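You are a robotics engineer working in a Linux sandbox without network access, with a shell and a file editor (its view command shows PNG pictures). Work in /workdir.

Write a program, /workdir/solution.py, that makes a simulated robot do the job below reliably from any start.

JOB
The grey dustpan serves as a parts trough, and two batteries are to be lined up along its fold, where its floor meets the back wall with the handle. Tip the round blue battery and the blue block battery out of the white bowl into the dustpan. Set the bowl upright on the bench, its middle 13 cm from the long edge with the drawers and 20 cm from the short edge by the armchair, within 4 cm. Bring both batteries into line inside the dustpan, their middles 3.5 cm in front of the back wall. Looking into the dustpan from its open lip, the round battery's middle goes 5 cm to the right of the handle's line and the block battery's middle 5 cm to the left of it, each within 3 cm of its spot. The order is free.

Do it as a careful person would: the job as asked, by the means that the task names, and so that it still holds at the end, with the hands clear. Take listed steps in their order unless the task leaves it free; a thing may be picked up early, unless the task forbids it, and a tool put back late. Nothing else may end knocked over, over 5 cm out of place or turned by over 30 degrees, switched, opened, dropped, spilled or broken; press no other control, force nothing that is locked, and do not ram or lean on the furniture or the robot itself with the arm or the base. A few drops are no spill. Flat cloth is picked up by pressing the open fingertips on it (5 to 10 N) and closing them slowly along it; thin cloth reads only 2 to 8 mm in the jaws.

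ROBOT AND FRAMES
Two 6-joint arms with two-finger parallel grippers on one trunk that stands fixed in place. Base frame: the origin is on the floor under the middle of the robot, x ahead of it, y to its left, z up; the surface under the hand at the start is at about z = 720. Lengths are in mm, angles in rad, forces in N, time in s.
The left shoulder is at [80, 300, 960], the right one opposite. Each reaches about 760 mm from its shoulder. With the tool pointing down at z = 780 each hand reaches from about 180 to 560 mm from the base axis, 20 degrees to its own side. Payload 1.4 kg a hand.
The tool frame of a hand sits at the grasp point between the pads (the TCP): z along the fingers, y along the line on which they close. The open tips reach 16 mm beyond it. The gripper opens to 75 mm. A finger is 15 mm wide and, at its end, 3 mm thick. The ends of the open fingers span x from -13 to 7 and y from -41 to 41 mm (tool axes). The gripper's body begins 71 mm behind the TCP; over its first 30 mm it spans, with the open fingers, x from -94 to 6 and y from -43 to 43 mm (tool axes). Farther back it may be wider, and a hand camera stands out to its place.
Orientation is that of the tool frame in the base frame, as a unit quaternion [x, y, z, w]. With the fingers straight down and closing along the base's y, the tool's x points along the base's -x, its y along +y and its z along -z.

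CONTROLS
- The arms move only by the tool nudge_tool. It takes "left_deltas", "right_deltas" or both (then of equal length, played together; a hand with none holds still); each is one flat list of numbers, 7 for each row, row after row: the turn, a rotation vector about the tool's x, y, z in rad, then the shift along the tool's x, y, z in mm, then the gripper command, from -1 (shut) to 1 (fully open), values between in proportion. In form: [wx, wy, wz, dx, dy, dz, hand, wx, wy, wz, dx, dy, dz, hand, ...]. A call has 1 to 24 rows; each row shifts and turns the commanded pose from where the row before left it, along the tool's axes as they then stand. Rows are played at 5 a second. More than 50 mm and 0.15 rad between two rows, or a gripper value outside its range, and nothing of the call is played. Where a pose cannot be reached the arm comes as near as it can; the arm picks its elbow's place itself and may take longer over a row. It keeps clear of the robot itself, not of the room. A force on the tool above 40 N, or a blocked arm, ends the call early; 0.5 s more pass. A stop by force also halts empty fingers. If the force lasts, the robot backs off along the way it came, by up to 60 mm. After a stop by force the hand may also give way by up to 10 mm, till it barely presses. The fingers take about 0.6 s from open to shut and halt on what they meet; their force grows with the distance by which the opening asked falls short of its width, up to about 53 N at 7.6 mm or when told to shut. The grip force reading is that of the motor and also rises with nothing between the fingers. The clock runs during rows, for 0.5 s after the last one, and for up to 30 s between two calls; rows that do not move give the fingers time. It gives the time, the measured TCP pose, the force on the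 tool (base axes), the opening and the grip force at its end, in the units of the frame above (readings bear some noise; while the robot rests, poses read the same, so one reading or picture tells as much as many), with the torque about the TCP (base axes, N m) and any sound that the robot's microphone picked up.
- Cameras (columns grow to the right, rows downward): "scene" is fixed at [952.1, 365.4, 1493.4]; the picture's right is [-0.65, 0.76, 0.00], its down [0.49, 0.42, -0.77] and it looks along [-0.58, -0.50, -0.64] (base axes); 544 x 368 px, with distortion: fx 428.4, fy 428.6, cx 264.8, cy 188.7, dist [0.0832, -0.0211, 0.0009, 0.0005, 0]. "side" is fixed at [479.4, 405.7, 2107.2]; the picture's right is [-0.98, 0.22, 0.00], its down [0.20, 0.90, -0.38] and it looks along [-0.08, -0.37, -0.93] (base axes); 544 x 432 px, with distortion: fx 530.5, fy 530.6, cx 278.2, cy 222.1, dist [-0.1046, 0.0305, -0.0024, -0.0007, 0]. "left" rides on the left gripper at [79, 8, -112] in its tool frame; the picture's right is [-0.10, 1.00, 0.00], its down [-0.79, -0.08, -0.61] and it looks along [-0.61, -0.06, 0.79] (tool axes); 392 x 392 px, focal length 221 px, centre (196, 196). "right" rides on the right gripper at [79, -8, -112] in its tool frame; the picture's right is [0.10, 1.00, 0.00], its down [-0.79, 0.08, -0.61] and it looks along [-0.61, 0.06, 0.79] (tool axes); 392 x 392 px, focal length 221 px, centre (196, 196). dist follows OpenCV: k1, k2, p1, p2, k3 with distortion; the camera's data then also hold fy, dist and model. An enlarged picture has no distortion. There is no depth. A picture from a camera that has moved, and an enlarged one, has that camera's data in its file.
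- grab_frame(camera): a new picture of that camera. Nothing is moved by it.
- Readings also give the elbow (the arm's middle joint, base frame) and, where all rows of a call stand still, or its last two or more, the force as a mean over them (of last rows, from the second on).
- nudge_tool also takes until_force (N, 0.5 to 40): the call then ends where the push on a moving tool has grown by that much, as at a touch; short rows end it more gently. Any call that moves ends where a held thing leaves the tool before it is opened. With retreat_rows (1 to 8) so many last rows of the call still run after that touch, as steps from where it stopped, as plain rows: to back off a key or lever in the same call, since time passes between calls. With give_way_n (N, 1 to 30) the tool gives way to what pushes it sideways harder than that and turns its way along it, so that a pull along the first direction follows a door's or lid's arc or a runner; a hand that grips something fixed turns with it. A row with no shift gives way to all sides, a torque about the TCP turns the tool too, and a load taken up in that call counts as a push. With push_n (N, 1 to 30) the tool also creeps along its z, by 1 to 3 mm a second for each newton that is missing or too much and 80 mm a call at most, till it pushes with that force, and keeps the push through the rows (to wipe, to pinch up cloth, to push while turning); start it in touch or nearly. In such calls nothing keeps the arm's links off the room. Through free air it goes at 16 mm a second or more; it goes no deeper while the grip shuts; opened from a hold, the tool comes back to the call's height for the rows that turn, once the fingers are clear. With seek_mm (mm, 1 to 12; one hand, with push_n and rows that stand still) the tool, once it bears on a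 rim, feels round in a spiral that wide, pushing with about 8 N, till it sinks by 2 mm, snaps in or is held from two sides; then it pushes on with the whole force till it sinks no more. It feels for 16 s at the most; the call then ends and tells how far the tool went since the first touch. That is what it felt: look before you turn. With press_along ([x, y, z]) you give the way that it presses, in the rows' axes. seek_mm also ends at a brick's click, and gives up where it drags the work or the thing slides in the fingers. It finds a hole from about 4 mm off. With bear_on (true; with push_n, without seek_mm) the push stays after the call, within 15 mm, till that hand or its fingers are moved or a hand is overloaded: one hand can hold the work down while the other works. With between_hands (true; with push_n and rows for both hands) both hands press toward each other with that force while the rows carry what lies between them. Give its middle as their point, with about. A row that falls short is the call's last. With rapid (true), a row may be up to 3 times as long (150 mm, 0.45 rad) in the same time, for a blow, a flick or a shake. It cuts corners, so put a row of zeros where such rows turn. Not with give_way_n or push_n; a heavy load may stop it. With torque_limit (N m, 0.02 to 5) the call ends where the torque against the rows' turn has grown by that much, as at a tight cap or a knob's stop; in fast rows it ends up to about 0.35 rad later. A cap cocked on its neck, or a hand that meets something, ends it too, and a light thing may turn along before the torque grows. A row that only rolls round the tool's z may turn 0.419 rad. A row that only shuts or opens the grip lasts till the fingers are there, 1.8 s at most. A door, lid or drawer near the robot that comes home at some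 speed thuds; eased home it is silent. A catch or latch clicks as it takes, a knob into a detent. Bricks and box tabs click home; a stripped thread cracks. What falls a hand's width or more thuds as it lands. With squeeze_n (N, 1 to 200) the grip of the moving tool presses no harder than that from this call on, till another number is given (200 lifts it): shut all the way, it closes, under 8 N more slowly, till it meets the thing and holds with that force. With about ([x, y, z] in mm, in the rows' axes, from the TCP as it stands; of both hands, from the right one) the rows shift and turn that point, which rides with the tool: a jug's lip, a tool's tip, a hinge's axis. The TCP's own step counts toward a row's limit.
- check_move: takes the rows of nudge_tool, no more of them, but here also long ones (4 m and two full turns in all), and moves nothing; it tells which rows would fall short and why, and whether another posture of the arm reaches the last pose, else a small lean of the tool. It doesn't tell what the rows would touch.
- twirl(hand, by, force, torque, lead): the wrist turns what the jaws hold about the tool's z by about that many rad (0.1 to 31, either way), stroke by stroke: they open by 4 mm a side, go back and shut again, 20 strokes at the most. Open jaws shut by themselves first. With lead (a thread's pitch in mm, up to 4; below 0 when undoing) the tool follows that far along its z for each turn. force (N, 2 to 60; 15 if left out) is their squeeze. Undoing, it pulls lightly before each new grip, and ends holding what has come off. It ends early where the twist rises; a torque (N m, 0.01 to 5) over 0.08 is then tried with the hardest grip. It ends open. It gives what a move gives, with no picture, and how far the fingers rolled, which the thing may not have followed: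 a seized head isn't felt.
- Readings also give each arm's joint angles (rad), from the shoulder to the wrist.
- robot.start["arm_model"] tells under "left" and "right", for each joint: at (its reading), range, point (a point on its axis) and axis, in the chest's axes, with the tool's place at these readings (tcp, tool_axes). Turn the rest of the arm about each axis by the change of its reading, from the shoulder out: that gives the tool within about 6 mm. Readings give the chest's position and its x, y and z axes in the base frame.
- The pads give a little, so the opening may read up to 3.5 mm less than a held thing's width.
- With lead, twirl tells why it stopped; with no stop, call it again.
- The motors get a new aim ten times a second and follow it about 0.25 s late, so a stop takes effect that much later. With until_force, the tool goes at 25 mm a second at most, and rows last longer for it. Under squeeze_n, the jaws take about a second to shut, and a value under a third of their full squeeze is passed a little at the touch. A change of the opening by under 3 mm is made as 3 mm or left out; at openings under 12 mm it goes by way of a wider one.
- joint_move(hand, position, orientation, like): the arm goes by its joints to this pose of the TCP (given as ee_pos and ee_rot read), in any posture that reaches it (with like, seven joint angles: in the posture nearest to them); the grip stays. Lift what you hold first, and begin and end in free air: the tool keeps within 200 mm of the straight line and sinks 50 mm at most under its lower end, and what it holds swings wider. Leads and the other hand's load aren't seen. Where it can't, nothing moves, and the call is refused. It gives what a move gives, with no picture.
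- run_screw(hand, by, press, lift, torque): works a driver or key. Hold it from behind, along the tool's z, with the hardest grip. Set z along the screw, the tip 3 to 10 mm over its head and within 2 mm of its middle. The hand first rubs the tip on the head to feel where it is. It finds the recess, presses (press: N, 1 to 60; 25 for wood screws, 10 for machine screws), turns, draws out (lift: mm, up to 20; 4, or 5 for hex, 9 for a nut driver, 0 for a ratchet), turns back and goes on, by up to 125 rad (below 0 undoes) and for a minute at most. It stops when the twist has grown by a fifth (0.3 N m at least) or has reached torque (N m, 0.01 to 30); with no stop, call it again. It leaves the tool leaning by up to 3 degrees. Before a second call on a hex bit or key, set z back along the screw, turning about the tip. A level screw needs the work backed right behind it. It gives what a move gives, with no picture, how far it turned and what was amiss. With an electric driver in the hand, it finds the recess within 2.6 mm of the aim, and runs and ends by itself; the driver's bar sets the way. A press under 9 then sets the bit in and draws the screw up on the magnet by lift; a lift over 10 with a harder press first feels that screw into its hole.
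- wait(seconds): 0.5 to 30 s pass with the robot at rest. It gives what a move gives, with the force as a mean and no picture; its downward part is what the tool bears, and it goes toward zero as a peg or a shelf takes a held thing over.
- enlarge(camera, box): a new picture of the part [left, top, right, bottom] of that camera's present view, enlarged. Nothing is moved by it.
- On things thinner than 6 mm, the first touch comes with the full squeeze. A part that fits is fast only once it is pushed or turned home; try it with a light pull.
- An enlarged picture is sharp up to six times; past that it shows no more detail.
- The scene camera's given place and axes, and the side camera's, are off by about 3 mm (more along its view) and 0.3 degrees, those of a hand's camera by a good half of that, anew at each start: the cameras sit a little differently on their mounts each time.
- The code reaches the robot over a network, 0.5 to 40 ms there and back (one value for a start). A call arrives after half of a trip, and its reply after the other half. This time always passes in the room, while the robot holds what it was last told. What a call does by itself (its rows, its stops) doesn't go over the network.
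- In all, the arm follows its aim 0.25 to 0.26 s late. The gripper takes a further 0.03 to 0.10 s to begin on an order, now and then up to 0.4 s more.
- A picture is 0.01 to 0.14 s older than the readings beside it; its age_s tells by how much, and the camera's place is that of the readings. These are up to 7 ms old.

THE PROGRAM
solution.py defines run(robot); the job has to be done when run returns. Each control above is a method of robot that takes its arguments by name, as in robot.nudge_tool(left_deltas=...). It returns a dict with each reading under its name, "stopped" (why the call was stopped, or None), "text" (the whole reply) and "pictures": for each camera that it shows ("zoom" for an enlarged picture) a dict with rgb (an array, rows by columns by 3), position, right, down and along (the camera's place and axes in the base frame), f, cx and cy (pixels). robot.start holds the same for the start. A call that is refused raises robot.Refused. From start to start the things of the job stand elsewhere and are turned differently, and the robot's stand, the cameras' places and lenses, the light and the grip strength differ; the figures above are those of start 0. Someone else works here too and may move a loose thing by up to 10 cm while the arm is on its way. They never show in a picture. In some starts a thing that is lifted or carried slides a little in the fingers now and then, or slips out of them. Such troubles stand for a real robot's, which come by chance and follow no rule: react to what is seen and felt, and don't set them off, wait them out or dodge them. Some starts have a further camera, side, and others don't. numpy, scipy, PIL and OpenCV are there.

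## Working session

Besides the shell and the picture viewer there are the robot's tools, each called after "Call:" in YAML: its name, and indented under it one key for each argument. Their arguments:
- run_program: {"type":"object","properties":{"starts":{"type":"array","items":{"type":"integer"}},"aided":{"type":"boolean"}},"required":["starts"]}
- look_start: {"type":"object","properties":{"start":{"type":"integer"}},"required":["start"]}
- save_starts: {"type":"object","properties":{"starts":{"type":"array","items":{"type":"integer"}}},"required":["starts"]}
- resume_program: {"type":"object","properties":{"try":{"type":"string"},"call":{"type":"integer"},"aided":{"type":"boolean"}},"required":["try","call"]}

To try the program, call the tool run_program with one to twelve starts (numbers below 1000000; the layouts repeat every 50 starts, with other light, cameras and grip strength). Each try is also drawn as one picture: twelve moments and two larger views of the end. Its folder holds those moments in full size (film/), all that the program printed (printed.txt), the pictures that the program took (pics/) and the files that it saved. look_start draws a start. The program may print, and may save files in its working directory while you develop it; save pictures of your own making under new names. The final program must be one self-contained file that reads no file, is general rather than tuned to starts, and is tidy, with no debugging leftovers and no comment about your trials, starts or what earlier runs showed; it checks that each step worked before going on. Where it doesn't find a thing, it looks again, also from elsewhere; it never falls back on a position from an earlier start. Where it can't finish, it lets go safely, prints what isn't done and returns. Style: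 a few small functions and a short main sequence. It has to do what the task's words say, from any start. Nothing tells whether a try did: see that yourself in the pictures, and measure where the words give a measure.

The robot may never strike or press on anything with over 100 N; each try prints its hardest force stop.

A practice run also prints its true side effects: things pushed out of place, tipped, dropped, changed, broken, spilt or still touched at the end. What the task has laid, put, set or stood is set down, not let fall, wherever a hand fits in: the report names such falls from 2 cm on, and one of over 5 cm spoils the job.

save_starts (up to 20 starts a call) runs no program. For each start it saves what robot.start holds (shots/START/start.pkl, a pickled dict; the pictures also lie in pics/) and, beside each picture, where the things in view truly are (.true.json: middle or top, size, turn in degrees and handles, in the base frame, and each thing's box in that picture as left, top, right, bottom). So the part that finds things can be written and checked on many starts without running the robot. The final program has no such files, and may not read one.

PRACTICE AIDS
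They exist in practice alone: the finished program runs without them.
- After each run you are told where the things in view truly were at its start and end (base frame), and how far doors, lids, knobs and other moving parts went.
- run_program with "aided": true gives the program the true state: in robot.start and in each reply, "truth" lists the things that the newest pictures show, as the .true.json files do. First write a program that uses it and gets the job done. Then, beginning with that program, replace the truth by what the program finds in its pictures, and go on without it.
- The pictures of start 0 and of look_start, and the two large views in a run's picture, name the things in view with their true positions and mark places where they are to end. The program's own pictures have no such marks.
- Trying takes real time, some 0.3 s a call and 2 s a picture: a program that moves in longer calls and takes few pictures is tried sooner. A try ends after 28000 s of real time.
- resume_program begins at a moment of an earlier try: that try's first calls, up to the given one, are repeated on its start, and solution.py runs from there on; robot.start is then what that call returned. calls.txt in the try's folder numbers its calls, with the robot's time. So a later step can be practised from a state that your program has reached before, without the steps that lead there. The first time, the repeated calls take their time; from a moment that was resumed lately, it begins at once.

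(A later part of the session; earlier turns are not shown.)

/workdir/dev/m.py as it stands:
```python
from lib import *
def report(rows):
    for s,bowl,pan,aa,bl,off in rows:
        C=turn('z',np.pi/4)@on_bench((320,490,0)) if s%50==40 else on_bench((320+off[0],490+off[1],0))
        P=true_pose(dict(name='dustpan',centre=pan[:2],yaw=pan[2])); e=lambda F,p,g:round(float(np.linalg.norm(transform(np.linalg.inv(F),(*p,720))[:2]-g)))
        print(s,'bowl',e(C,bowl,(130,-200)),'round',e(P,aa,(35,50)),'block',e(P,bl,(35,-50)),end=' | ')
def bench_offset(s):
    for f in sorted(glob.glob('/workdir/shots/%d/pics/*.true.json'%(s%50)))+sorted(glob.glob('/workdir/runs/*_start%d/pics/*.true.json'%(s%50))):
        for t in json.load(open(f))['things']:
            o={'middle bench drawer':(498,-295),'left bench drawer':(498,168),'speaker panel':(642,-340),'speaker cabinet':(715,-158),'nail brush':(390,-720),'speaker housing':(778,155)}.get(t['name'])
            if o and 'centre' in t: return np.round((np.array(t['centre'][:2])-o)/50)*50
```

Call:
run_program:
  starts: [571,572,580,583,585,591,592,593,594,595,596,597]
  aided: false

```text
start 571: the program ran to its end; ended at 347 s after 245 calls; force stops 0; side effects: none; picture: runs/046_start571/film.png
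truly, at the start (base frame, mm): bowl middle [464.0, 110.0, 751.0], turned 0.0 degrees; dustpan middle [460.0, -258.0, 752.0], turned 90.0 degrees; aa battery middle [464.0, 130.0, 732.0], turned 0.0 degrees; dustpan top [460.0, -220.0, 725.0], turned 90.0 degrees; block battery middle [464.0, 95.0, 749.0], turned 0.0 degrees
truly, at the end (base frame, mm): bowl middle [446.0, 289.0, 751.0], turned 13.0 degrees; dustpan middle [459.0, -258.0, 752.0], turned 90.0 degrees; aa battery middle [409.0, -263.0, 730.0], turned -180.0 degrees; dustpan top [459.0, -220.0, 725.0], turned 90.0 degrees; block battery middle [508.0, -262.0, 737.0], turned 90.0 degrees
truly, parts that move: middle bench drawer slides from 0 (shut) to 330 (open) mm: 0 at the start, 0 to 0 on the way, 0 at the end; left bench drawer slides from 0 (shut) to 330 (open) mm: 0 at the start, 0 to 0 on the way, 0 at the end
Done.

start 572: the program ran to its end; ended at 383 s after 282 calls; force stops 0; side effects: none; picture: runs/046_start572/film.png
truly, at the start (base frame, mm): bowl middle [422.0, 42.0, 751.0], turned 84.0 degrees; dustpan middle [460.0, -308.0, 752.0], turned 90.0 degrees; aa battery middle [402.0, 44.0, 732.0], turned 84.0 degrees; dustpan top [460.0, -270.0, 725.0], turned 90.0 degrees; block battery middle [437.0, 40.0, 749.0], turned 84.0 degrees
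truly, at the end (base frame, mm): bowl middle [454.0, 231.0, 751.0], turned 18.0 degrees; dustpan middle [458.0, -308.0, 752.0], turned 90.0 degrees; aa battery middle [407.0, -323.0, 731.0], turned 1.0 degrees; dustpan top [458.0, -270.0, 725.0], turned 90.0 degrees; block battery middle [505.0, -315.0, 732.0], turned -90.0 degrees
truly, parts that move: middle bench drawer slides from 0 (shut) to 330 (open) mm: 0 at the start, 0 to 0 on the way, 0 at the end; left bench drawer slides from 0 (shut) to 330 (open) mm: 0 at the start, 0 to 0 on the way, 0 at the end
Done.

start 580: the program ran to its end; ended at 275 s after 198 calls; force stops 0; side effects: none; picture: runs/046_start580/film.png
truly, at the start (base frame, mm): bowl middle [463.0, 75.0, 751.0], turned 169.0 degrees; dustpan middle [460.0, -308.0, 752.0], turned 90.0 degrees; aa battery middle [459.0, 55.0, 732.0], turned 169.0 degrees; dustpan top [460.0, -270.0, 725.0], turned 90.0 degrees; block battery middle [466.0, 90.0, 749.0], turned 169.0 degrees
truly, at the end (base frame, mm): bowl middle [444.0, 239.0, 751.0], turned 123.0 degrees; dustpan middle [460.0, -308.0, 752.0], turned 90.0 degrees; aa battery middle [410.0, -320.0, 731.0], turned 0.0 degrees; dustpan top [460.0, -270.0, 725.0], turned 90.0 degrees; block battery middle [510.0, -316.0, 732.0], turned -91.0 degrees
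truly, parts that move: middle bench drawer slides from 0 (shut) to 330 (open) mm: 0 at the start, 0 to 0 on the way, 0 at the end; left bench drawer slides from 0 (shut) to 330 (open) mm: 0 at the start, 0 to 0 on the way, 0 at the end
Done.

start 583: the program ran to its end; ended at 283 s after 198 calls; force stops 0; side effects: none; picture: runs/046_start583/film.png
truly, at the start (base frame, mm): bowl middle [448.0, 132.0, 751.0], turned -14.0 degrees; dustpan middle [427.0, -159.0, 752.0], turned -88.0 degrees; aa battery middle [453.0, 151.0, 732.0], turned -14.0 degrees; dustpan top [428.0, -197.0, 725.0], turned -88.0 degrees; block battery middle [444.0, 117.0, 749.0], turned -14.0 degrees; speaker panel middle [642.0, -340.0, 732.0], turned -102.0 degrees; middle bench drawer middle [498.0, -295.0, 586.0], slid to 0.0 (shut 0.0, open 330.0); speaker cabinet middle [715.0, -158.0, 760.0], turned -122.0 degrees; jar lid middle [786.0, -248.0, 786.0], turned -90.0 degrees; jar middle [786.0, -248.0, 754.0], turned -90.0 degrees; towel middle [703.0, -41.0, 730.0], its own corners [[802.0, 46.0, 724.0], [819.0, -102.0, 723.0], [607.0, -127.0, 723.0], [583.0, -28.0, 724.0]], 43% lying open; nail brush middle [390.0, -720.0, 737.0], turned -105.0 degrees
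truly, at the end (base frame, mm): bowl middle [453.0, 290.0, 751.0], turned -16.0 degrees; dustpan middle [427.0, -159.0, 752.0], turned -88.0 degrees; aa battery middle [481.0, -149.0, 731.0], turned 1.0 degrees; dustpan top [429.0, -197.0, 725.0], turned -88.0 degrees; block battery middle [377.0, -152.0, 732.0], turned 92.0 degrees
truly, parts that move: middle bench drawer slides from 0 (shut) to 330 (open) mm: 0 at the start, 0 to 0 on the way, 0 at the end; left bench drawer slides from 0 (shut) to 330 (open) mm: 0 at the start, 0 to 0 on the way, 0 at the end
Done.

start 585: the program ran to its end; ended at 326 s after 227 calls; force stops 0; side effects: none; picture: runs/046_start585/film.png
truly, at the start (base frame, mm): bowl middle [457.0, 74.0, 751.0], turned 9.0 degrees; dustpan middle [510.0, -258.0, 752.0], turned 90.0 degrees; aa battery middle [454.0, 94.0, 732.0], turned 9.0 degrees; dustpan top [510.0, -220.0, 725.0], turned 90.0 degrees; block battery middle [459.0, 59.0, 749.0], turned 9.0 degrees; speaker panel middle [692.0, -340.0, 732.0], turned -102.0 degrees; middle bench drawer middle [548.0, -295.0, 586.0], slid to 0.0 (shut 0.0, open 330.0); left bench drawer middle [548.0, 168.0, 586.0], slid to 0.0 (shut 0.0, open 330.0); speaker cabinet middle [765.0, -158.0, 760.0], turned -122.0 degrees; nail brush middle [440.0, -720.0, 737.0], turned -105.0 degrees
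truly, at the end (base frame, mm): bowl middle [504.0, 286.0, 751.0], turned 16.0 degrees; dustpan middle [509.0, -259.0, 752.0], turned 90.0 degrees; aa battery middle [460.0, -266.0, 731.0], turned -2.0 degrees; dustpan top [509.0, -221.0, 725.0], turned 90.0 degrees; block battery middle [559.0, -268.0, 732.0], turned -88.0 degrees
truly, parts that move: middle bench drawer slides from 0 (shut) to 330 (open) mm: 0 at the start, 0 to 0 on the way, 0 at the end; left bench drawer slides from 0 (shut) to 330 (open) mm: 0 at the start, 0 to 0 on the way, 0 at the end
Done.

start 591: the program ran to its end; ended at 342 s after 241 calls; force stops 0; side effects: none; picture: runs/046_start591/film.png
truly, at the start (base frame, mm): bowl middle [367.0, 156.0, 751.0], turned 173.0 degrees; dustpan middle [410.0, -208.0, 752.0], turned 90.0 degrees; aa battery middle [364.0, 136.0, 732.0], turned 173.0 degrees; dustpan top [410.0, -170.0, 725.0], turned 90.0 degrees; block battery middle [369.0, 171.0, 749.0], turned 173.0 degrees; speaker panel middle [592.0, -290.0, 732.0], turned -102.0 degrees; middle bench drawer middle [448.0, -245.0, 586.0], slid to 0.0 (shut 0.0, open 330.0); speaker cabinet middle [665.0, -108.0, 760.0], turned -122.0 degrees; jar lid middle [736.0, -198.0, 786.0], turned -90.0 degrees; jar middle [736.0, -198.0, 754.0], turned -90.0 degrees; nail brush middle [340.0, -670.0, 737.0], turned -105.0 degrees; sponge middle [450.0, -680.0, 736.0]; towel middle [653.0, 9.0, 730.0], its own corners [[752.0, 96.0, 724.0], [769.0, -52.0, 723.0], [557.0, -77.0, 723.0], [533.0, 22.0, 724.0]], 43% lying open; basin middle [813.0, -392.0, 771.0], turned -90.0 degrees
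truly, at the end (base frame, mm): bowl middle [412.0, 336.0, 751.0], turned 144.0 degrees; dustpan middle [410.0, -208.0, 752.0], turned 90.0 degrees; aa battery middle [358.0, -217.0, 731.0], turned 1.0 degrees; dustpan top [410.0, -170.0, 725.0], turned 90.0 degrees; block battery middle [463.0, -217.0, 732.0], turned 91.0 degrees
truly, parts that move: middle bench drawer slides from 0 (shut) to 330 (open) mm: 0 at the start, 0 to 0 on the way, 0 at the end; left bench drawer slides from 0 (shut) to 330 (open) mm: 0 at the start, 0 to 0 on the way, 0 at the end
put_bowl_away: the bowl is no longer where it was
Done.

start 592: the program ran to its end; ended at 311 s after 218 calls; force stops 0; side effects: none; picture: runs/046_start592/film.png
truly, at the start (base frame, mm): bowl middle [362.0, 139.0, 751.0], turned 100.0 degrees; dustpan middle [410.0, -208.0, 752.0], turned 90.0 degrees; aa battery middle [342.0, 136.0, 732.0], turned 100.0 degrees; dustpan top [410.0, -170.0, 725.0], turned 90.0 degrees; block battery middle [377.0, 142.0, 749.0], turned 100.0 degrees; speaker panel middle [592.0, -290.0, 732.0], turned -102.0 degrees; middle bench drawer middle [448.0, -245.0, 586.0], slid to 0.0 (shut 0.0, open 330.0); left bench drawer middle [448.0, 218.0, 586.0], slid to 0.0 (shut 0.0, open 330.0); speaker cabinet middle [665.0, -108.0, 760.0], turned -122.0 degrees; jar lid middle [736.0, -198.0, 786.0], turned -90.0 degrees; jar middle [736.0, -198.0, 754.0], turned -90.0 degrees; speaker housing middle [728.0, 205.0, 733.0], turned -150.0 degrees; nail brush middle [340.0, -670.0, 737.0], turned -105.0 degrees; sponge middle [450.0, -680.0, 736.0]; towel middle [653.0, 9.0, 730.0], its own corners [[752.0, 96.0, 724.0], [769.0, -52.0,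 723.0], [557.0, -77.0, 723.0], [533.0, 22.0, 724.0]], 43% lying open; work cloth middle [793.0, 270.0, 721.0], its own corners [[687.0, 370.0, 722.0], [539.0, 6.0, 721.0], [919.0, -75.0, 721.0], [1084.0, 494.0, 721.0]], 98% lying open
truly, at the end (base frame, mm): bowl middle [405.0, 331.0, 751.0], turned 73.0 degrees; dustpan middle [410.0, -208.0, 752.0], turned 90.0 degrees; aa battery middle [359.0, -215.0, 730.0], turned -1.0 degrees; dustpan top [410.0, -170.0, 725.0], turned 90.0 degrees; block battery middle [462.0, -220.0, 732.0], turned 90.0 degrees
truly, parts that move: middle bench drawer slides from 0 (shut) to 330 (open) mm: 0 at the start, 0 to 0 on the way, 0 at the end; left bench drawer slides from 0 (shut) to 330 (open) mm: 0 at the start, 0 to 0 on the way, 0 at the end
Done.

start 593: the program ran to its end; ended at 293 s after 203 calls; force stops 0; side effects: none; picture: runs/046_start593/film.png
truly, at the start (base frame, mm): bowl middle [452.0, 76.0, 751.0], turned 13.0 degrees; dustpan middle [510.0, -258.0, 752.0], turned 90.0 degrees; aa battery middle [448.0, 96.0, 732.0], turned 13.0 degrees; dustpan top [510.0, -220.0, 725.0], turned 90.0 degrees; block battery middle [455.0, 61.0, 749.0], turned 13.0 degrees
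truly, at the end (base frame, mm): bowl middle [493.0, 297.0, 751.0], turned 36.0 degrees; dustpan middle [510.0, -258.0, 752.0], turned 90.0 degrees; aa battery middle [457.0, -266.0, 730.0], turned -179.0 degrees; dustpan top [510.0, -220.0, 725.0], turned 90.0 degrees; block battery middle [558.0, -270.0, 737.0], turned 90.0 degrees
truly, parts that move: middle bench drawer slides from 0 (shut) to 330 (open) mm: 0 at the start, 0 to 0 on the way, 0 at the end; left bench drawer slides from 0 (shut) to 330 (open) mm: 0 at the start, 0 to 0 on the way, 0 at the end
Done.

start 594: the program ran to its end; ended at 275 s after 194 calls; force stops 0; side effects: none; picture: runs/046_start594/film.png
truly, at the start (base frame, mm): bowl middle [447.0, 110.0, 751.0], turned -87.0 degrees; dustpan middle [460.0, -208.0, 752.0], turned 90.0 degrees; aa battery middle [467.0, 111.0, 732.0], turned -87.0 degrees; dustpan top [460.0, -170.0, 725.0], turned 90.0 degrees; block battery middle [432.0, 109.0, 749.0], turned -87.0 degrees; speaker panel middle [642.0, -290.0, 732.0], turned -102.0 degrees; middle bench drawer middle [498.0, -245.0, 586.0], slid to 0.0 (shut 0.0, open 330.0); left bench drawer middle [498.0, 218.0, 586.0], slid to 0.0 (shut 0.0, open 330.0); speaker cabinet middle [715.0, -108.0, 760.0], turned -122.0 degrees; jar lid middle [786.0, -198.0, 786.0], turned -90.0 degrees; sponge middle [500.0, -680.0, 736.0]; speaker housing middle [778.0, 205.0, 733.0], turned -150.0 degrees; jar middle [786.0, -198.0, 754.0], turned -90.0 degrees; towel middle [703.0, 9.0, 730.0], its own corners [[802.0, 96.0, 724.0], [819.0, -52.0, 723.0], [607.0, -77.0, 723.0], [583.0, 22.0, 724.0]], 43% lying open
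truly, at the end (base frame, mm): bowl middle [449.0, 342.0, 751.0], turned -50.0 degrees; dustpan middle [460.0, -208.0, 752.0], turned 90.0 degrees; aa battery middle [407.0, -212.0, 730.0], turned 179.0 degrees; dustpan top [460.0, -170.0, 725.0], turned 90.0 degrees; block battery middle [508.0, -212.0, 737.0], turned -90.0 degrees
truly, parts that move: middle bench drawer slides from 0 (shut) to 330 (open) mm: 0 at the start, 0 to 0 on the way, 0 at the end; left bench drawer slides from 0 (shut) to 330 (open) mm: 0 at the start, 0 to 0 on the way, 0 at the end
Done.

start 595: the program ran to its end; ended at 333 s after 235 calls; force stops 0; side effects: none; picture: runs/046_start595/film.png
truly, at the start (base frame, mm): bowl middle [359.0, 118.0, 751.0], turned 98.0 degrees; dustpan middle [371.0, -252.0, 752.0], turned 95.0 degrees; aa battery middle [339.0, 116.0, 732.0], turned 98.0 degrees; dustpan top [368.0, -214.0, 725.0], turned 95.0 degrees; block battery middle [374.0, 120.0, 749.0], turned 98.0 degrees; speaker panel middle [592.0, -290.0, 732.0], turned -102.0 degrees; middle bench drawer middle [448.0, -245.0, 586.0], slid to 0.0 (shut 0.0, open 330.0); speaker cabinet middle [665.0, -108.0, 760.0], turned -122.0 degrees; jar lid middle [736.0, -198.0, 786.0], turned -90.0 degrees; speaker housing middle [728.0, 205.0, 733.0], turned -150.0 degrees; jar middle [736.0, -198.0, 754.0], turned -90.0 degrees; nail brush middle [340.0, -670.0, 737.0], turned -105.0 degrees; sponge middle [450.0, -680.0, 736.0]; towel middle [653.0, 9.0, 730.0], its own corners [[752.0, 96.0, 724.0], [769.0, -52.0, 723.0], [557.0, -77.0, 723.0], [533.0, 22.0, 724.0]], 43% lying open; work cloth middle [793.0, 270.0, 721.0], its own corners [[687.0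, 370.0, 722.0], [539.0, 6.0, 721.0], [919.0, -75.0, 721.0], [1084.0, 494.0, 721.0]], 98% lying open; basin middle [813.0, -392.0, 771.0], turned -90.0 degrees
truly, at the end (base frame, mm): bowl middle [392.0, 329.0, 751.0], turned 120.0 degrees; dustpan middle [371.0, -252.0, 752.0], turned 95.0 degrees; aa battery middle [322.0, -268.0, 730.0], turned 6.0 degrees; dustpan top [367.0, -214.0, 725.0], turned 95.0 degrees; block battery middle [424.0, -254.0, 732.0], turned 96.0 degrees
truly, parts that move: middle bench drawer slides from 0 (shut) to 330 (open) mm: 0 at the start, 0 to 0 on the way, 0 at the end; left bench drawer slides from 0 (shut) to 330 (open) mm: 0 at the start, 0 to 0 on the way, 0 at the end
Done.

start 596: the program ran to its end; ended at 319 s after 234 calls; force stops 0; side effects: none; picture: runs/046_start596/film.png
truly, at the start (base frame, mm): bowl middle [447.0, 87.0, 751.0], turned 169.0 degrees; dustpan middle [460.0, -226.0, 752.0], turned 89.0 degrees; aa battery middle [443.0, 67.0, 732.0], turned 169.0 degrees; dustpan top [461.0, -188.0, 725.0], turned 89.0 degrees; block battery middle [450.0, 102.0, 749.0], turned 169.0 degrees
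truly, at the end (base frame, mm): bowl middle [508.0, 287.0, 751.0], turned -159.0 degrees; dustpan middle [459.0, -226.0, 752.0], turned 89.0 degrees; aa battery middle [412.0, -236.0, 730.0], turned -1.0 degrees; dustpan top [460.0, -188.0, 725.0], turned 89.0 degrees; block battery middle [510.0, -234.0, 732.0], turned -91.0 degrees
truly, parts that move: middle bench drawer slides from 0 (shut) to 330 (open) mm: 0 at the start, 0 to 0 on the way, 0 at the end; left bench drawer slides from 0 (shut) to 330 (open) mm: 0 at the start, 0 to 0 on the way, 0 at the end
Done.

start 597: the program ran to its end; ended at 289 s after 202 calls; force stops 0; side effects: none; picture: runs/046_start597/film.png
truly, at the start (base frame, mm): bowl middle [449.0, 65.0, 751.0], turned -105.0 degrees; dustpan middle [460.0, -258.0, 752.0], turned 90.0 degrees; aa battery middle [468.0, 60.0, 732.0], turned -105.0 degrees; dustpan top [460.0, -220.0, 725.0], turned 90.0 degrees; block battery middle [434.0, 69.0, 749.0], turned -105.0 degrees
truly, at the end (base frame, mm): bowl middle [459.0, 289.0, 751.0], turned -105.0 degrees; dustpan middle [460.0, -258.0, 752.0], turned 90.0 degrees; aa battery middle [405.0, -261.0, 731.0], turned -180.0 degrees; dustpan top [460.0, -220.0, 725.0], turned 90.0 degrees; block battery middle [506.0, -269.0, 732.0], turned -91.0 degrees
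truly, parts that move: middle bench drawer slides from 0 (shut) to 330 (open) mm: 0 at the start, 0 to 0 on the way, 0 at the end; left bench drawer slides from 0 (shut) to 330 (open) mm: 0 at the start, 0 to 0 on the way, 0 at the end
Done.
```

```bash
cd /workdir/dev; python - <<'E'
from m import *
rows=[(571,(446,289),(459,-258,90),(409,-263),(508,-262),None),
(572,(454,231),(458,-308,90),(407,-323),(505,-315),None),
(580,(444,239),(460,-308,90),(410,-320),(510,-316),None),
(583,(453,290),(427,-159,-88),(481,-149),(377,-152),(0,0)),
(585,(504,286),(509,-259,90),(460,-266),(559,-268),(50,0)),
(591,(412,336),(410,-208,90),(358,-217),(463,-217),(-50,50)),
(592,(405,331),(410,-208,90),(359,-215),(462,-220),(-50,50)),
(593,(493,297),(510,-258,90),(457,-266),(558,-270),None),
(594,(449,342),(460,-208,90),(407,-212),(508,-212),(0,50)),
(595,(392,329),(371,-252,95),(322,-268),(424,-254),(-50,50)),
(596,(508,287),(459,-226,89),(412,-236),(510,-234),None),
(597,(459,289),(460,-258,90),(405,-261),(506,-269),None)]
for r in rows:
    o=r[5] if r[5] is not None else bench_offset(r[0]); print(o,end=' ')
    if o is None: o=(r[2][0]-460,r[2][1]+258); print('(from pan)',end=' ')
    report([r[:5]+(o,)]); print()
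E
```

```text
None (from pan) 571 bowl 3 round 3 block 5 | 
None (from pan) 572 bowl 11 round 7 block 3 | 
None (from pan) 580 bowl 6 round 4 block 0 | 
(0, 0) 583 bowl 3 round 4 block 0 | 
(50, 0) 585 bowl 6 round 2 block 1 | 
(-50, 50) 591 bowl 13 round 2 block 3 | 
(-50, 50) 592 bowl 10 round 2 block 4 | 
None (from pan) 593 bowl 10 round 3 block 4 | 
(0, 50) 594 bowl 2 round 5 block 5 | 
(-50, 50) 595 bowl 14 round 3 block 3 | 
None (from pan) 596 bowl 69 round 4 block 2 | 
None (from pan) 597 bowl 9 round 7 block 5 | 
```

View /workdir/runs/046_start596/film.png

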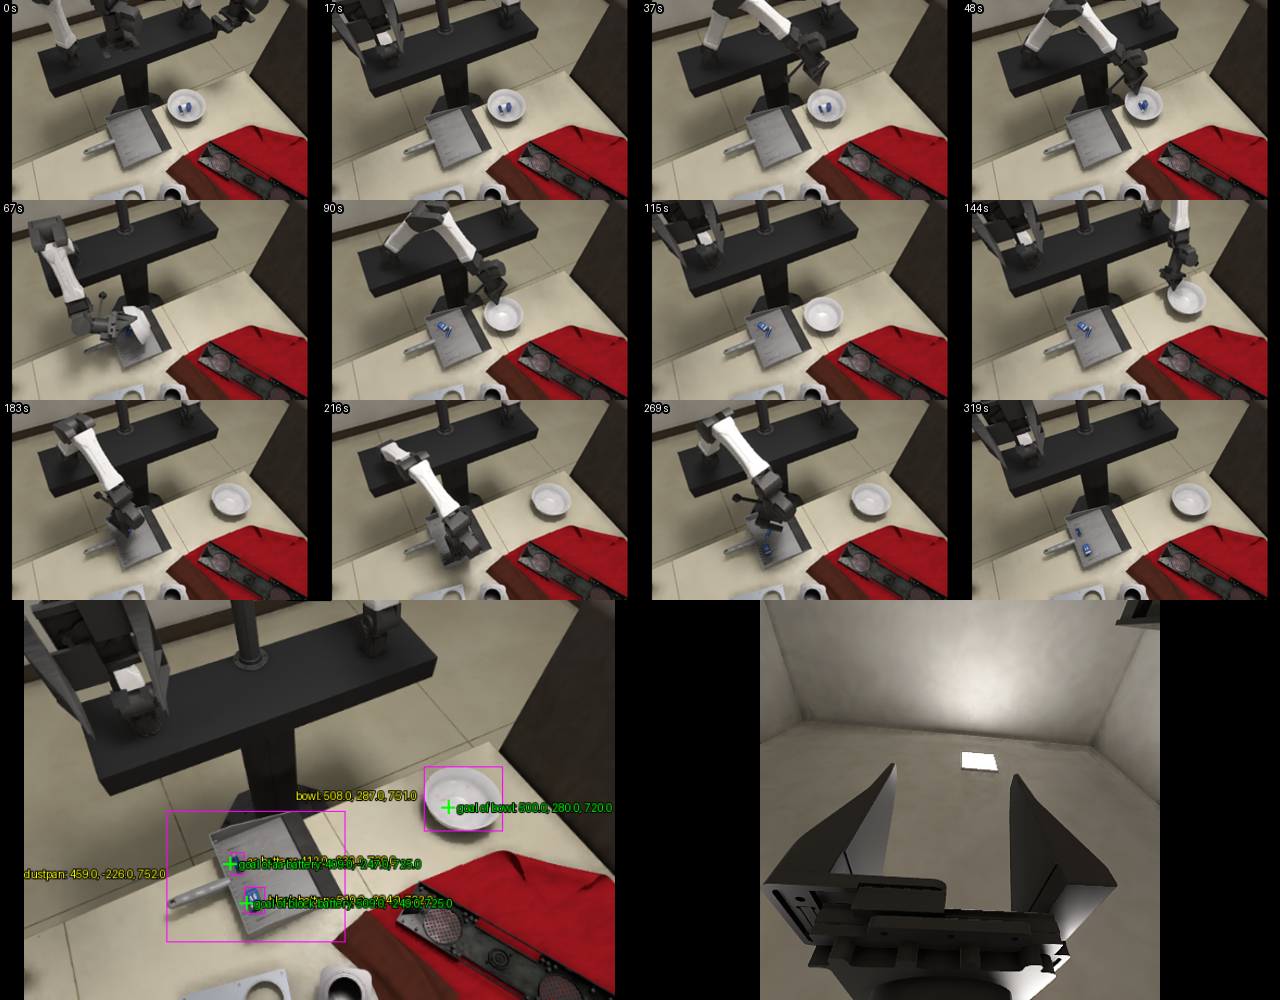

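Call:
run_program:
  starts: [598,599,601,603,604,605,607,608,609,611,612,615]
  aided: false

```text
start 598: the program ran to its end; ended at 339 s after 241 calls; force stops 0; side effects: none; picture: runs/047_start598/film.png
truly, at the start (base frame, mm): bowl middle [452.0, 118.0, 751.0], turned 19.0 degrees; dustpan middle [510.0, -258.0, 752.0], turned 90.0 degrees; aa battery middle [446.0, 137.0, 732.0], turned 19.0 degrees; dustpan top [510.0, -220.0, 725.0], turned 90.0 degrees; block battery middle [457.0, 104.0, 749.0], turned 19.0 degrees
truly, at the end (base frame, mm): bowl middle [499.0, 301.0, 751.0], turned 19.0 degrees; dustpan middle [510.0, -258.0, 752.0], turned 90.0 degrees; aa battery middle [463.0, -274.0, 731.0], turned 179.0 degrees; dustpan top [510.0, -220.0, 725.0], turned 90.0 degrees; block battery middle [564.0, -272.0, 732.0], turned -90.0 degrees
truly, parts that move: middle bench drawer slides from 0 (shut) to 330 (open) mm: 0 at the start, 0 to 0 on the way, 0 at the end; left bench drawer slides from 0 (shut) to 330 (open) mm: 0 at the start, 0 to 0 on the way, 0 at the end
Done.

start 599: the program ran to its end; ended at 336 s after 234 calls; force stops 0; side effects: none; picture: runs/047_start599/film.png
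truly, at the start (base frame, mm): bowl middle [461.0, 175.0, 751.0], turned -104.0 degrees; dustpan middle [460.0, -208.0, 752.0], turned 90.0 degrees; aa battery middle [480.0, 170.0, 732.0], turned -104.0 degrees; dustpan top [460.0, -170.0, 725.0], turned 90.0 degrees; block battery middle [446.0, 179.0, 749.0], turned -104.0 degrees; speaker panel middle [642.0, -290.0, 732.0], turned -102.0 degrees; middle bench drawer middle [498.0, -245.0, 586.0], slid to 0.0 (shut 0.0, open 330.0); speaker cabinet middle [715.0, -108.0, 760.0], turned -122.0 degrees; nail brush middle [390.0, -670.0, 737.0], turned -105.0 degrees; jar lid middle [786.0, -198.0, 786.0], turned -90.0 degrees; sponge middle [500.0, -680.0, 736.0]; jar middle [786.0, -198.0, 754.0], turned -90.0 degrees
truly, at the end (base frame, mm): bowl middle [447.0, 336.0, 751.0], turned -76.0 degrees; dustpan middle [459.0, -209.0, 752.0], turned 90.0 degrees; aa battery middle [408.0, -221.0, 731.0], turned -6.0 degrees; dustpan top [459.0, -171.0, 725.0], turned 90.0 degrees; block battery middle [511.0, -223.0, 732.0], turned 90.0 degrees
truly, parts that move: middle bench drawer slides from 0 (shut) to 330 (open) mm: 0 at the start, 0 to 0 on the way, 0 at the end; left bench drawer slides from 0 (shut) to 330 (open) mm: 0 at the start, 0 to 0 on the way, 0 at the end
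Done.

start 601: the program ran to its end; ended at 288 s after 204 calls; force stops 0; side effects: none; picture: runs/047_start601/film.png
truly, at the start (base frame, mm): bowl middle [362.0, 48.0, 751.0], turned 83.0 degrees; dustpan middle [410.0, -308.0, 752.0], turned 90.0 degrees; aa battery middle [342.0, 51.0, 732.0], turned 83.0 degrees; dustpan top [410.0, -270.0, 725.0], turned 90.0 degrees; block battery middle [377.0, 46.0, 749.0], turned 83.0 degrees
truly, at the end (base frame, mm): bowl middle [416.0, 237.0, 751.0], turned 38.0 degrees; dustpan middle [410.0, -308.0, 752.0], turned 90.0 degrees; aa battery middle [362.0, -307.0, 731.0], turned 179.0 degrees; dustpan top [410.0, -270.0, 725.0], turned 90.0 degrees; block battery middle [455.0, -318.0, 732.0], turned 90.0 degrees
truly, parts that move: middle bench drawer slides from 0 (shut) to 330 (open) mm: 0 at the start, 0 to 0 on the way, 0 at the end; left bench drawer slides from 0 (shut) to 330 (open) mm: 0 at the start, 0 to 0 on the way, 0 at the end
Done.

start 603: the program ran to its end; ended at 284 s after 195 calls; force stops 0; side effects: none; picture: runs/047_start603/film.png
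truly, at the start (base frame, mm): bowl middle [426.0, 110.0, 751.0], turned 166.0 degrees; dustpan middle [460.0, -258.0, 752.0], turned 90.0 degrees; aa battery middle [421.0, 91.0, 732.0], turned 166.0 degrees; dustpan top [460.0, -220.0, 725.0], turned 90.0 degrees; block battery middle [430.0, 124.0, 749.0], turned 166.0 degrees
truly, at the end (base frame, mm): bowl middle [451.0, 291.0, 751.0], turned 125.0 degrees; dustpan middle [458.0, -261.0, 752.0], turned 90.0 degrees; aa battery middle [407.0, -267.0, 731.0], turned 3.0 degrees; dustpan top [458.0, -223.0, 725.0], turned 90.0 degrees; block battery middle [510.0, -269.0, 732.0], turned 91.0 degrees
truly, parts that move: middle bench drawer slides from 0 (shut) to 330 (open) mm: 0 at the start, 0 to 0 on the way, 0 at the end; left bench drawer slides from 0 (shut) to 330 (open) mm: 0 at the start, 0 to 0 on the way, 0 at the end
Done.

start 604: the program ran to its end; ended at 340 s after 242 calls; force stops 0; side effects: none; picture: runs/047_start604/film.png
truly, at the start (base frame, mm): bowl middle [449.0, 80.0, 751.0], turned 23.0 degrees; dustpan middle [460.0, -258.0, 752.0], turned 90.0 degrees; aa battery middle [441.0, 98.0, 732.0], turned 23.0 degrees; dustpan top [460.0, -220.0, 725.0], turned 90.0 degrees; block battery middle [455.0, 66.0, 749.0], turned 23.0 degrees
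truly, at the end (base frame, mm): bowl middle [457.0, 287.0, 751.0], turned 13.0 degrees; dustpan middle [460.0, -258.0, 752.0], turned 90.0 degrees; aa battery middle [413.0, -266.0, 730.0], turned -180.0 degrees; dustpan top [460.0, -220.0, 725.0], turned 90.0 degrees; block battery middle [511.0, -267.0, 732.0], turned 91.0 degrees
truly, parts that move: middle bench drawer slides from 0 (shut) to 330 (open) mm: 0 at the start, 0 to 0 on the way, 0 at the end; left bench drawer slides from 0 (shut) to 330 (open) mm: 0 at the start, 0 to 0 on the way, 0 at the end
Done.

start 605: the program ran to its end; ended at 393 s after 284 calls; force stops 0; side effects: none; picture: runs/047_start605/film.png
truly, at the start (base frame, mm): bowl middle [458.0, 116.0, 751.0], turned -29.0 degrees; dustpan middle [510.0, -258.0, 752.0], turned 90.0 degrees; aa battery middle [468.0, 133.0, 732.0], turned -29.0 degrees; dustpan top [510.0, -220.0, 725.0], turned 90.0 degrees; block battery middle [451.0, 103.0, 749.0], turned -29.0 degrees; speaker panel middle [692.0, -340.0, 732.0], turned -102.0 degrees; middle bench drawer middle [548.0, -295.0, 586.0], slid to 0.0 (shut 0.0, open 330.0); left bench drawer middle [548.0, 168.0, 586.0], slid to 0.0 (shut 0.0, open 330.0); speaker cabinet middle [765.0, -158.0, 760.0], turned -122.0 degrees; nail brush middle [440.0, -720.0, 737.0], turned -105.0 degrees
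truly, at the end (base frame, mm): bowl middle [503.0, 280.0, 751.0], turned -37.0 degrees; dustpan middle [510.0, -258.0, 752.0], turned 90.0 degrees; aa battery middle [458.0, -269.0, 731.0], turned -1.0 degrees; dustpan top [510.0, -220.0, 725.0], turned 90.0 degrees; block battery middle [555.0, -260.0, 737.0], turned -90.0 degrees
truly, parts that move: middle bench drawer slides from 0 (shut) to 330 (open) mm: 0 at the start, 0 to 0 on the way, 0 at the end; left bench drawer slides from 0 (shut) to 330 (open) mm: 0 at the start, 0 to 0 on the way, 0 at the end
Done.

start 607: the program ran to its end; ended at 314 s after 227 calls; force stops 0; side effects: none; picture: runs/047_start607/film.png
truly, at the start (base frame, mm): bowl middle [477.0, 109.0, 751.0], turned 180.0 degrees; dustpan middle [427.0, -202.0, 752.0], turned 92.0 degrees; aa battery middle [477.0, 89.0, 732.0], turned 180.0 degrees; dustpan top [426.0, -164.0, 725.0], turned 92.0 degrees; block battery middle [477.0, 124.0, 749.0], turned 180.0 degrees
truly, at the end (base frame, mm): bowl middle [454.0, 285.0, 751.0], turned -108.0 degrees; dustpan middle [427.0, -202.0, 752.0], turned 92.0 degrees; aa battery middle [376.0, -224.0, 731.0], turned 3.0 degrees; dustpan top [426.0, -164.0, 725.0], turned 92.0 degrees; block battery middle [478.0, -211.0, 732.0], turned 94.0 degrees
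truly, parts that move: middle bench drawer slides from 0 (shut) to 330 (open) mm: 0 at the start, 0 to 0 on the way, 0 at the end; left bench drawer slides from 0 (shut) to 330 (open) mm: 0 at the start, 0 to 0 on the way, 0 at the end
Done.

start 608: the program ran to its end; ended at 311 s after 216 calls; force stops 0; side effects: none; picture: runs/047_start608/film.png
truly, at the start (base frame, mm): bowl middle [414.0, 183.0, 751.0], turned 168.0 degrees; dustpan middle [410.0, -208.0, 752.0], turned 90.0 degrees; aa battery middle [410.0, 163.0, 732.0], turned 168.0 degrees; dustpan top [410.0, -170.0, 725.0], turned 90.0 degrees; block battery middle [417.0, 198.0, 749.0], turned 168.0 degrees; speaker panel middle [592.0, -290.0, 732.0], turned -102.0 degrees; middle bench drawer middle [448.0, -245.0, 586.0], slid to 0.0 (shut 0.0, open 330.0); speaker cabinet middle [665.0, -108.0, 760.0], turned -122.0 degrees; jar lid middle [736.0, -198.0, 786.0], turned -90.0 degrees; jar middle [736.0, -198.0, 754.0], turned -90.0 degrees; nail brush middle [340.0, -670.0, 737.0], turned -105.0 degrees; sponge middle [450.0, -680.0, 736.0]; towel middle [653.0, 9.0, 730.0], its own corners [[752.0, 96.0, 724.0], [769.0, -52.0, 723.0], [557.0, -77.0, 723.0], [533.0, 22.0, 724.0]], 43% lying open; basin middle [813.0, -392.0, 771.0], turned -90.0 degrees
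truly, at the end (base frame, mm): bowl middle [393.0, 329.0, 751.0], turned -150.0 degrees; dustpan middle [410.0, -208.0, 752.0], turned 90.0 degrees; aa battery middle [358.0, -222.0, 731.0], turned -13.0 degrees; dustpan top [410.0, -170.0, 725.0], turned 90.0 degrees; block battery middle [461.0, -220.0, 732.0], turned 90.0 degrees
truly, parts that move: middle bench drawer slides from 0 (shut) to 330 (open) mm: 0 at the start, 0 to 0 on the way, 0 at the end; left bench drawer slides from 0 (shut) to 330 (open) mm: 0 at the start, 0 to 0 on the way, 0 at the end
line_up: the round battery is no longer where it was
Done.

start 609: the program ran to its end; ended at 302 s after 210 calls; force stops 0; side effects: none; picture: runs/047_start609/film.png
truly, at the start (base frame, mm): bowl middle [502.0, 66.0, 751.0], turned -168.0 degrees; dustpan middle [475.0, -282.0, 752.0], turned -95.0 degrees; aa battery middle [506.0, 46.0, 732.0], turned -168.0 degrees; dustpan top [472.0, -320.0, 725.0], turned -95.0 degrees; block battery middle [499.0, 81.0, 749.0], turned -168.0 degrees
truly, at the end (base frame, mm): bowl middle [495.0, 232.0, 751.0], turned -154.0 degrees; dustpan middle [474.0, -282.0, 752.0], turned -95.0 degrees; aa battery middle [524.0, -278.0, 730.0], turned -5.0 degrees; dustpan top [471.0, -320.0, 725.0], turned -95.0 degrees; block battery middle [425.0, -273.0, 732.0], turned 86.0 degrees
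truly, parts that move: middle bench drawer slides from 0 (shut) to 330 (open) mm: 0 at the start, 0 to 0 on the way, 0 at the end; left bench drawer slides from 0 (shut) to 330 (open) mm: 0 at the start, 0 to 0 on the way, 0 at the end; right bench drawer slides from 0 (shut) to 330 (open) mm: 0 at the start, 0 to 0 on the way, 0 at the end
Done.

start 611: the program ran to its end; ended at 326 s after 236 calls; force stops 0; side effects: none; picture: runs/047_start611/film.png
truly, at the start (base frame, mm): bowl middle [395.0, 69.0, 751.0], turned 97.0 degrees; dustpan middle [460.0, -308.0, 752.0], turned 90.0 degrees; aa battery middle [375.0, 67.0, 732.0], turned 97.0 degrees; dustpan top [460.0, -270.0, 725.0], turned 90.0 degrees; block battery middle [410.0, 71.0, 749.0], turned 97.0 degrees
truly, at the end (base frame, mm): bowl middle [439.0, 247.0, 751.0], turned 15.0 degrees; dustpan middle [460.0, -309.0, 752.0], turned 90.0 degrees; aa battery middle [409.0, -320.0, 730.0], turned -180.0 degrees; dustpan top [460.0, -271.0, 725.0], turned 90.0 degrees; block battery middle [509.0, -314.0, 732.0], turned 90.0 degrees
truly, parts that move: middle bench drawer slides from 0 (shut) to 330 (open) mm: 0 at the start, 0 to 0 on the way, 0 at the end; left bench drawer slides from 0 (shut) to 330 (open) mm: 0 at the start, 0 to 0 on the way, 0 at the end
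Done.

start 612: the program ran to its end; ended at 339 s after 236 calls; force stops 0; side effects: none; picture: runs/047_start612/film.png
truly, at the start (base frame, mm): bowl middle [456.0, 46.0, 751.0], turned 119.0 degrees; dustpan middle [510.0, -258.0, 752.0], turned 90.0 degrees; aa battery middle [438.0, 36.0, 732.0], turned 119.0 degrees; dustpan top [510.0, -220.0, 725.0], turned 90.0 degrees; block battery middle [469.0, 53.0, 749.0], turned 119.0 degrees
truly, at the end (base frame, mm): bowl middle [505.0, 275.0, 751.0], turned 110.0 degrees; dustpan middle [509.0, -258.0, 752.0], turned 90.0 degrees; aa battery middle [459.0, -267.0, 731.0], turned -180.0 degrees; dustpan top [509.0, -220.0, 725.0], turned 90.0 degrees; block battery middle [560.0, -266.0, 732.0], turned 91.0 degrees
truly, parts that move: middle bench drawer slides from 0 (shut) to 330 (open) mm: 0 at the start, 0 to 0 on the way, 0 at the end; left bench drawer slides from 0 (shut) to 330 (open) mm: 0 at the start, 0 to 0 on the way, 0 at the end
Done.

start 615: the program ran to its end; ended at 337 s after 238 calls; force stops 0; side effects: none; picture: runs/047_start615/film.png
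truly, at the start (base frame, mm): bowl middle [422.0, 69.0, 751.0], turned 159.0 degrees; dustpan middle [460.0, -308.0, 752.0], turned 90.0 degrees; aa battery middle [415.0, 50.0, 732.0], turned 159.0 degrees; dustpan top [460.0, -270.0, 725.0], turned 90.0 degrees; block battery middle [427.0, 83.0, 749.0], turned 159.0 degrees
truly, at the end (base frame, mm): bowl middle [459.0, 235.0, 751.0], turned 121.0 degrees; dustpan middle [460.0, -308.0, 752.0], turned 90.0 degrees; aa battery middle [418.0, -320.0, 731.0], turned 0.0 degrees; dustpan top [460.0, -270.0, 725.0], turned 90.0 degrees; block battery middle [507.0, -321.0, 732.0], turned 90.0 degrees
truly, parts that move: middle bench drawer slides from 0 (shut) to 330 (open) mm: 0 at the start, 0 to 0 on the way, 0 at the end; left bench drawer slides from 0 (shut) to 330 (open) mm: 0 at the start, 0 to 0 on the way, 0 at the end
Done.
```

Call:
run_program:
  starts: [617,618]
  aided: false

```text
start 617: the program ran to its end; ended at 283 s after 199 calls; force stops 0; side effects: none; picture: runs/048_start617/film.png
truly, at the start (base frame, mm): bowl middle [399.0, 196.0, 751.0], turned 86.0 degrees; dustpan middle [460.0, -208.0, 752.0], turned 90.0 degrees; aa battery middle [379.0, 198.0, 732.0], turned 86.0 degrees; dustpan top [460.0, -170.0, 725.0], turned 90.0 degrees; block battery middle [414.0, 195.0, 749.0], turned 86.0 degrees; speaker panel middle [642.0, -290.0, 732.0], turned -102.0 degrees; middle bench drawer middle [498.0, -245.0, 586.0], slid to 0.0 (shut 0.0, open 330.0); speaker cabinet middle [715.0, -108.0, 760.0], turned -122.0 degrees; jar lid middle [786.0, -198.0, 786.0], turned -90.0 degrees; sponge middle [500.0, -680.0, 736.0]; jar middle [786.0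, -198.0, 754.0], turned -90.0 degrees
truly, at the end (base frame, mm): bowl middle [455.0, 332.0, 751.0], turned 45.0 degrees; dustpan middle [460.0, -208.0, 752.0], turned 90.0 degrees; aa battery middle [408.0, -213.0, 731.0], turned 1.0 degrees; dustpan top [460.0, -170.0, 725.0], turned 90.0 degrees; block battery middle [513.0, -215.0, 732.0], turned 90.0 degrees
truly, parts that move: middle bench drawer slides from 0 (shut) to 330 (open) mm: 0 at the start, 0 to 0 on the way, 0 at the end; left bench drawer slides from 0 (shut) to 330 (open) mm: 0 at the start, 0 to 0 on the way, 0 at the end
Done.

start 618: the program ran to its end; ended at 292 s after 203 calls; force stops 0; side effects: none; picture: runs/048_start618/film.png
truly, at the start (base frame, mm): bowl middle [393.0, -13.0, 751.0], turned 12.0 degrees; dustpan middle [460.0, -308.0, 752.0], turned 90.0 degrees; aa battery middle [389.0, 7.0, 732.0], turned 12.0 degrees; dustpan top [460.0, -270.0, 725.0], turned 90.0 degrees; block battery middle [396.0, -28.0, 749.0], turned 12.0 degrees
truly, at the end (base frame, mm): bowl middle [462.0, 227.0, 751.0], turned 80.0 degrees; dustpan middle [460.0, -308.0, 752.0], turned 90.0 degrees; aa battery middle [406.0, -306.0, 731.0], turned 180.0 degrees; dustpan top [459.0, -270.0, 725.0], turned 90.0 degrees; block battery middle [506.0, -311.0, 732.0], turned 90.0 degrees
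truly, parts that move: middle bench drawer slides from 0 (shut) to 330 (open) mm: 0 at the start, 0 to 0 on the way, 0 at the end; left bench drawer slides from 0 (shut) to 330 (open) mm: 0 at the start, 0 to 0 on the way, 0 at the end
Done.
```

```bash
cd /workdir/dev; python - <<'E'
from m import *
rows=[(598,(499,301),(510,-258,90),(463,-274),(564,-272),None),
(599,(447,336),(459,-209,90),(408,-221),(511,-223),(0,50)),
(601,(416,237),(410,-308,90),(362,-307),(455,-318),None),
(603,(451,291),(458,-261,90),(407,-267),(510,-269),None),
(604,(457,287),(460,-258,90),(413,-266),(511,-267),None),
(605,(503,280),(510,-258,90),(458,-269),(555,-260),(50,0)),
(607,(454,285),(427,-202,92),(376,-224),(478,-211),None),
(608,(393,329),(410,-208,90),(358,-222),(461,-220),(-50,50)),
(609,(495,232),(474,-282,-95),(524,-278),(425,-273),None),
(611,(439,247),(460,-309,90),(409,-320),(509,-314),None),
(612,(505,275),(509,-258,90),(459,-267),(560,-266),None),
(615,(459,235),(460,-308,90),(418,-320),(507,-321),None),
(617,(455,332),(460,-208,90),(408,-213),(513,-215),(0,50)),
(618,(462,227),(460,-308,90),(406,-306),(506,-311),None)]
for r in rows:
    o=r[5] if r[5] is not None else bench_offset(r[0]); print(o,end=' ')
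    if o is None: o=(r[2][0]-460,r[2][1]+258); print('(from pan)',end=' ')
    report([r[:5]+(o,)]); print()
from PIL import Image
ims=[Image.open(f'/workdir/runs/{n}/film.png').crop((0,600,640,1000)) for n in ('047_start607','047_start609','047_start601','048_start618')]
W=Image.new('RGB',(1280,800))
for i,im in enumerate(ims): W.paste(im,((i%2)*640,(i//2)*400))
W.save('/workdir/dev/ends_047.png')
E
cd /workdir; cmp solution.py dev/solution_v3_final.py && echo same; cmp solution.py runs/048_start618/solution.py && echo same_as_run; cat runs/04[4-8]_*/printed.txt | sort | uniq -c; grep -L -v "^Done.$" runs/04[4-8]_*/printed.txt | wc -l
```

```text
None (from pan) 598 bowl 11 round 8 block 7 | 
(0, 50) 599 bowl 5 round 4 block 6 | 
None (from pan) 601 bowl 16 round 10 block 5 | 
None (from pan) 603 bowl 5 round 3 block 2 | 
None (from pan) 604 bowl 8 round 3 block 1 | 
(50, 0) 605 bowl 10 round 3 block 8 | 
[0. 0.] 607 bowl 6 round 12 block 2 | 
(-50, 50) 608 bowl 13 round 6 block 4 | 
None (from pan) 609 bowl 46 round 1 block 4 | 
None (from pan) 611 bowl 14 round 3 block 4 | 
[50.  0.] 612 bowl 16 round 1 block 1 | 
None (from pan) 615 bowl 10 round 9 block 5 | 
(0, 50) 617 bowl 9 round 4 block 3 | 
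None (from pan) 618 bowl 18 round 11 block 7 | 
same
same_as_run
     50 Done.
      1 line_up: the block battery is no longer where it was
      1 line_up: the fingers missed the block battery
      1 line_up: the round battery is no longer where it was
      4 put_bowl_away: the bowl is no longer where it was
      1 put_bowl_away: the left arm does not reach
43
```

View /workdir/dev/ends_047.png

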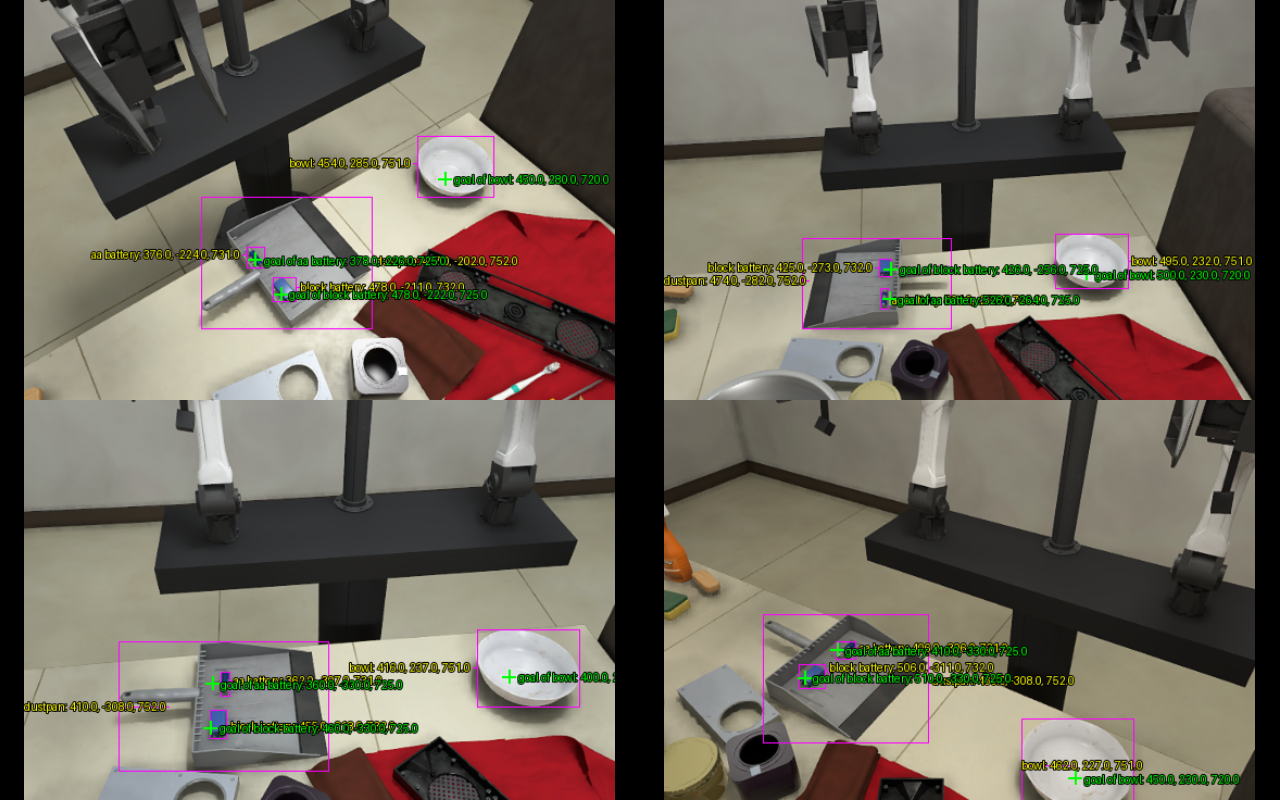

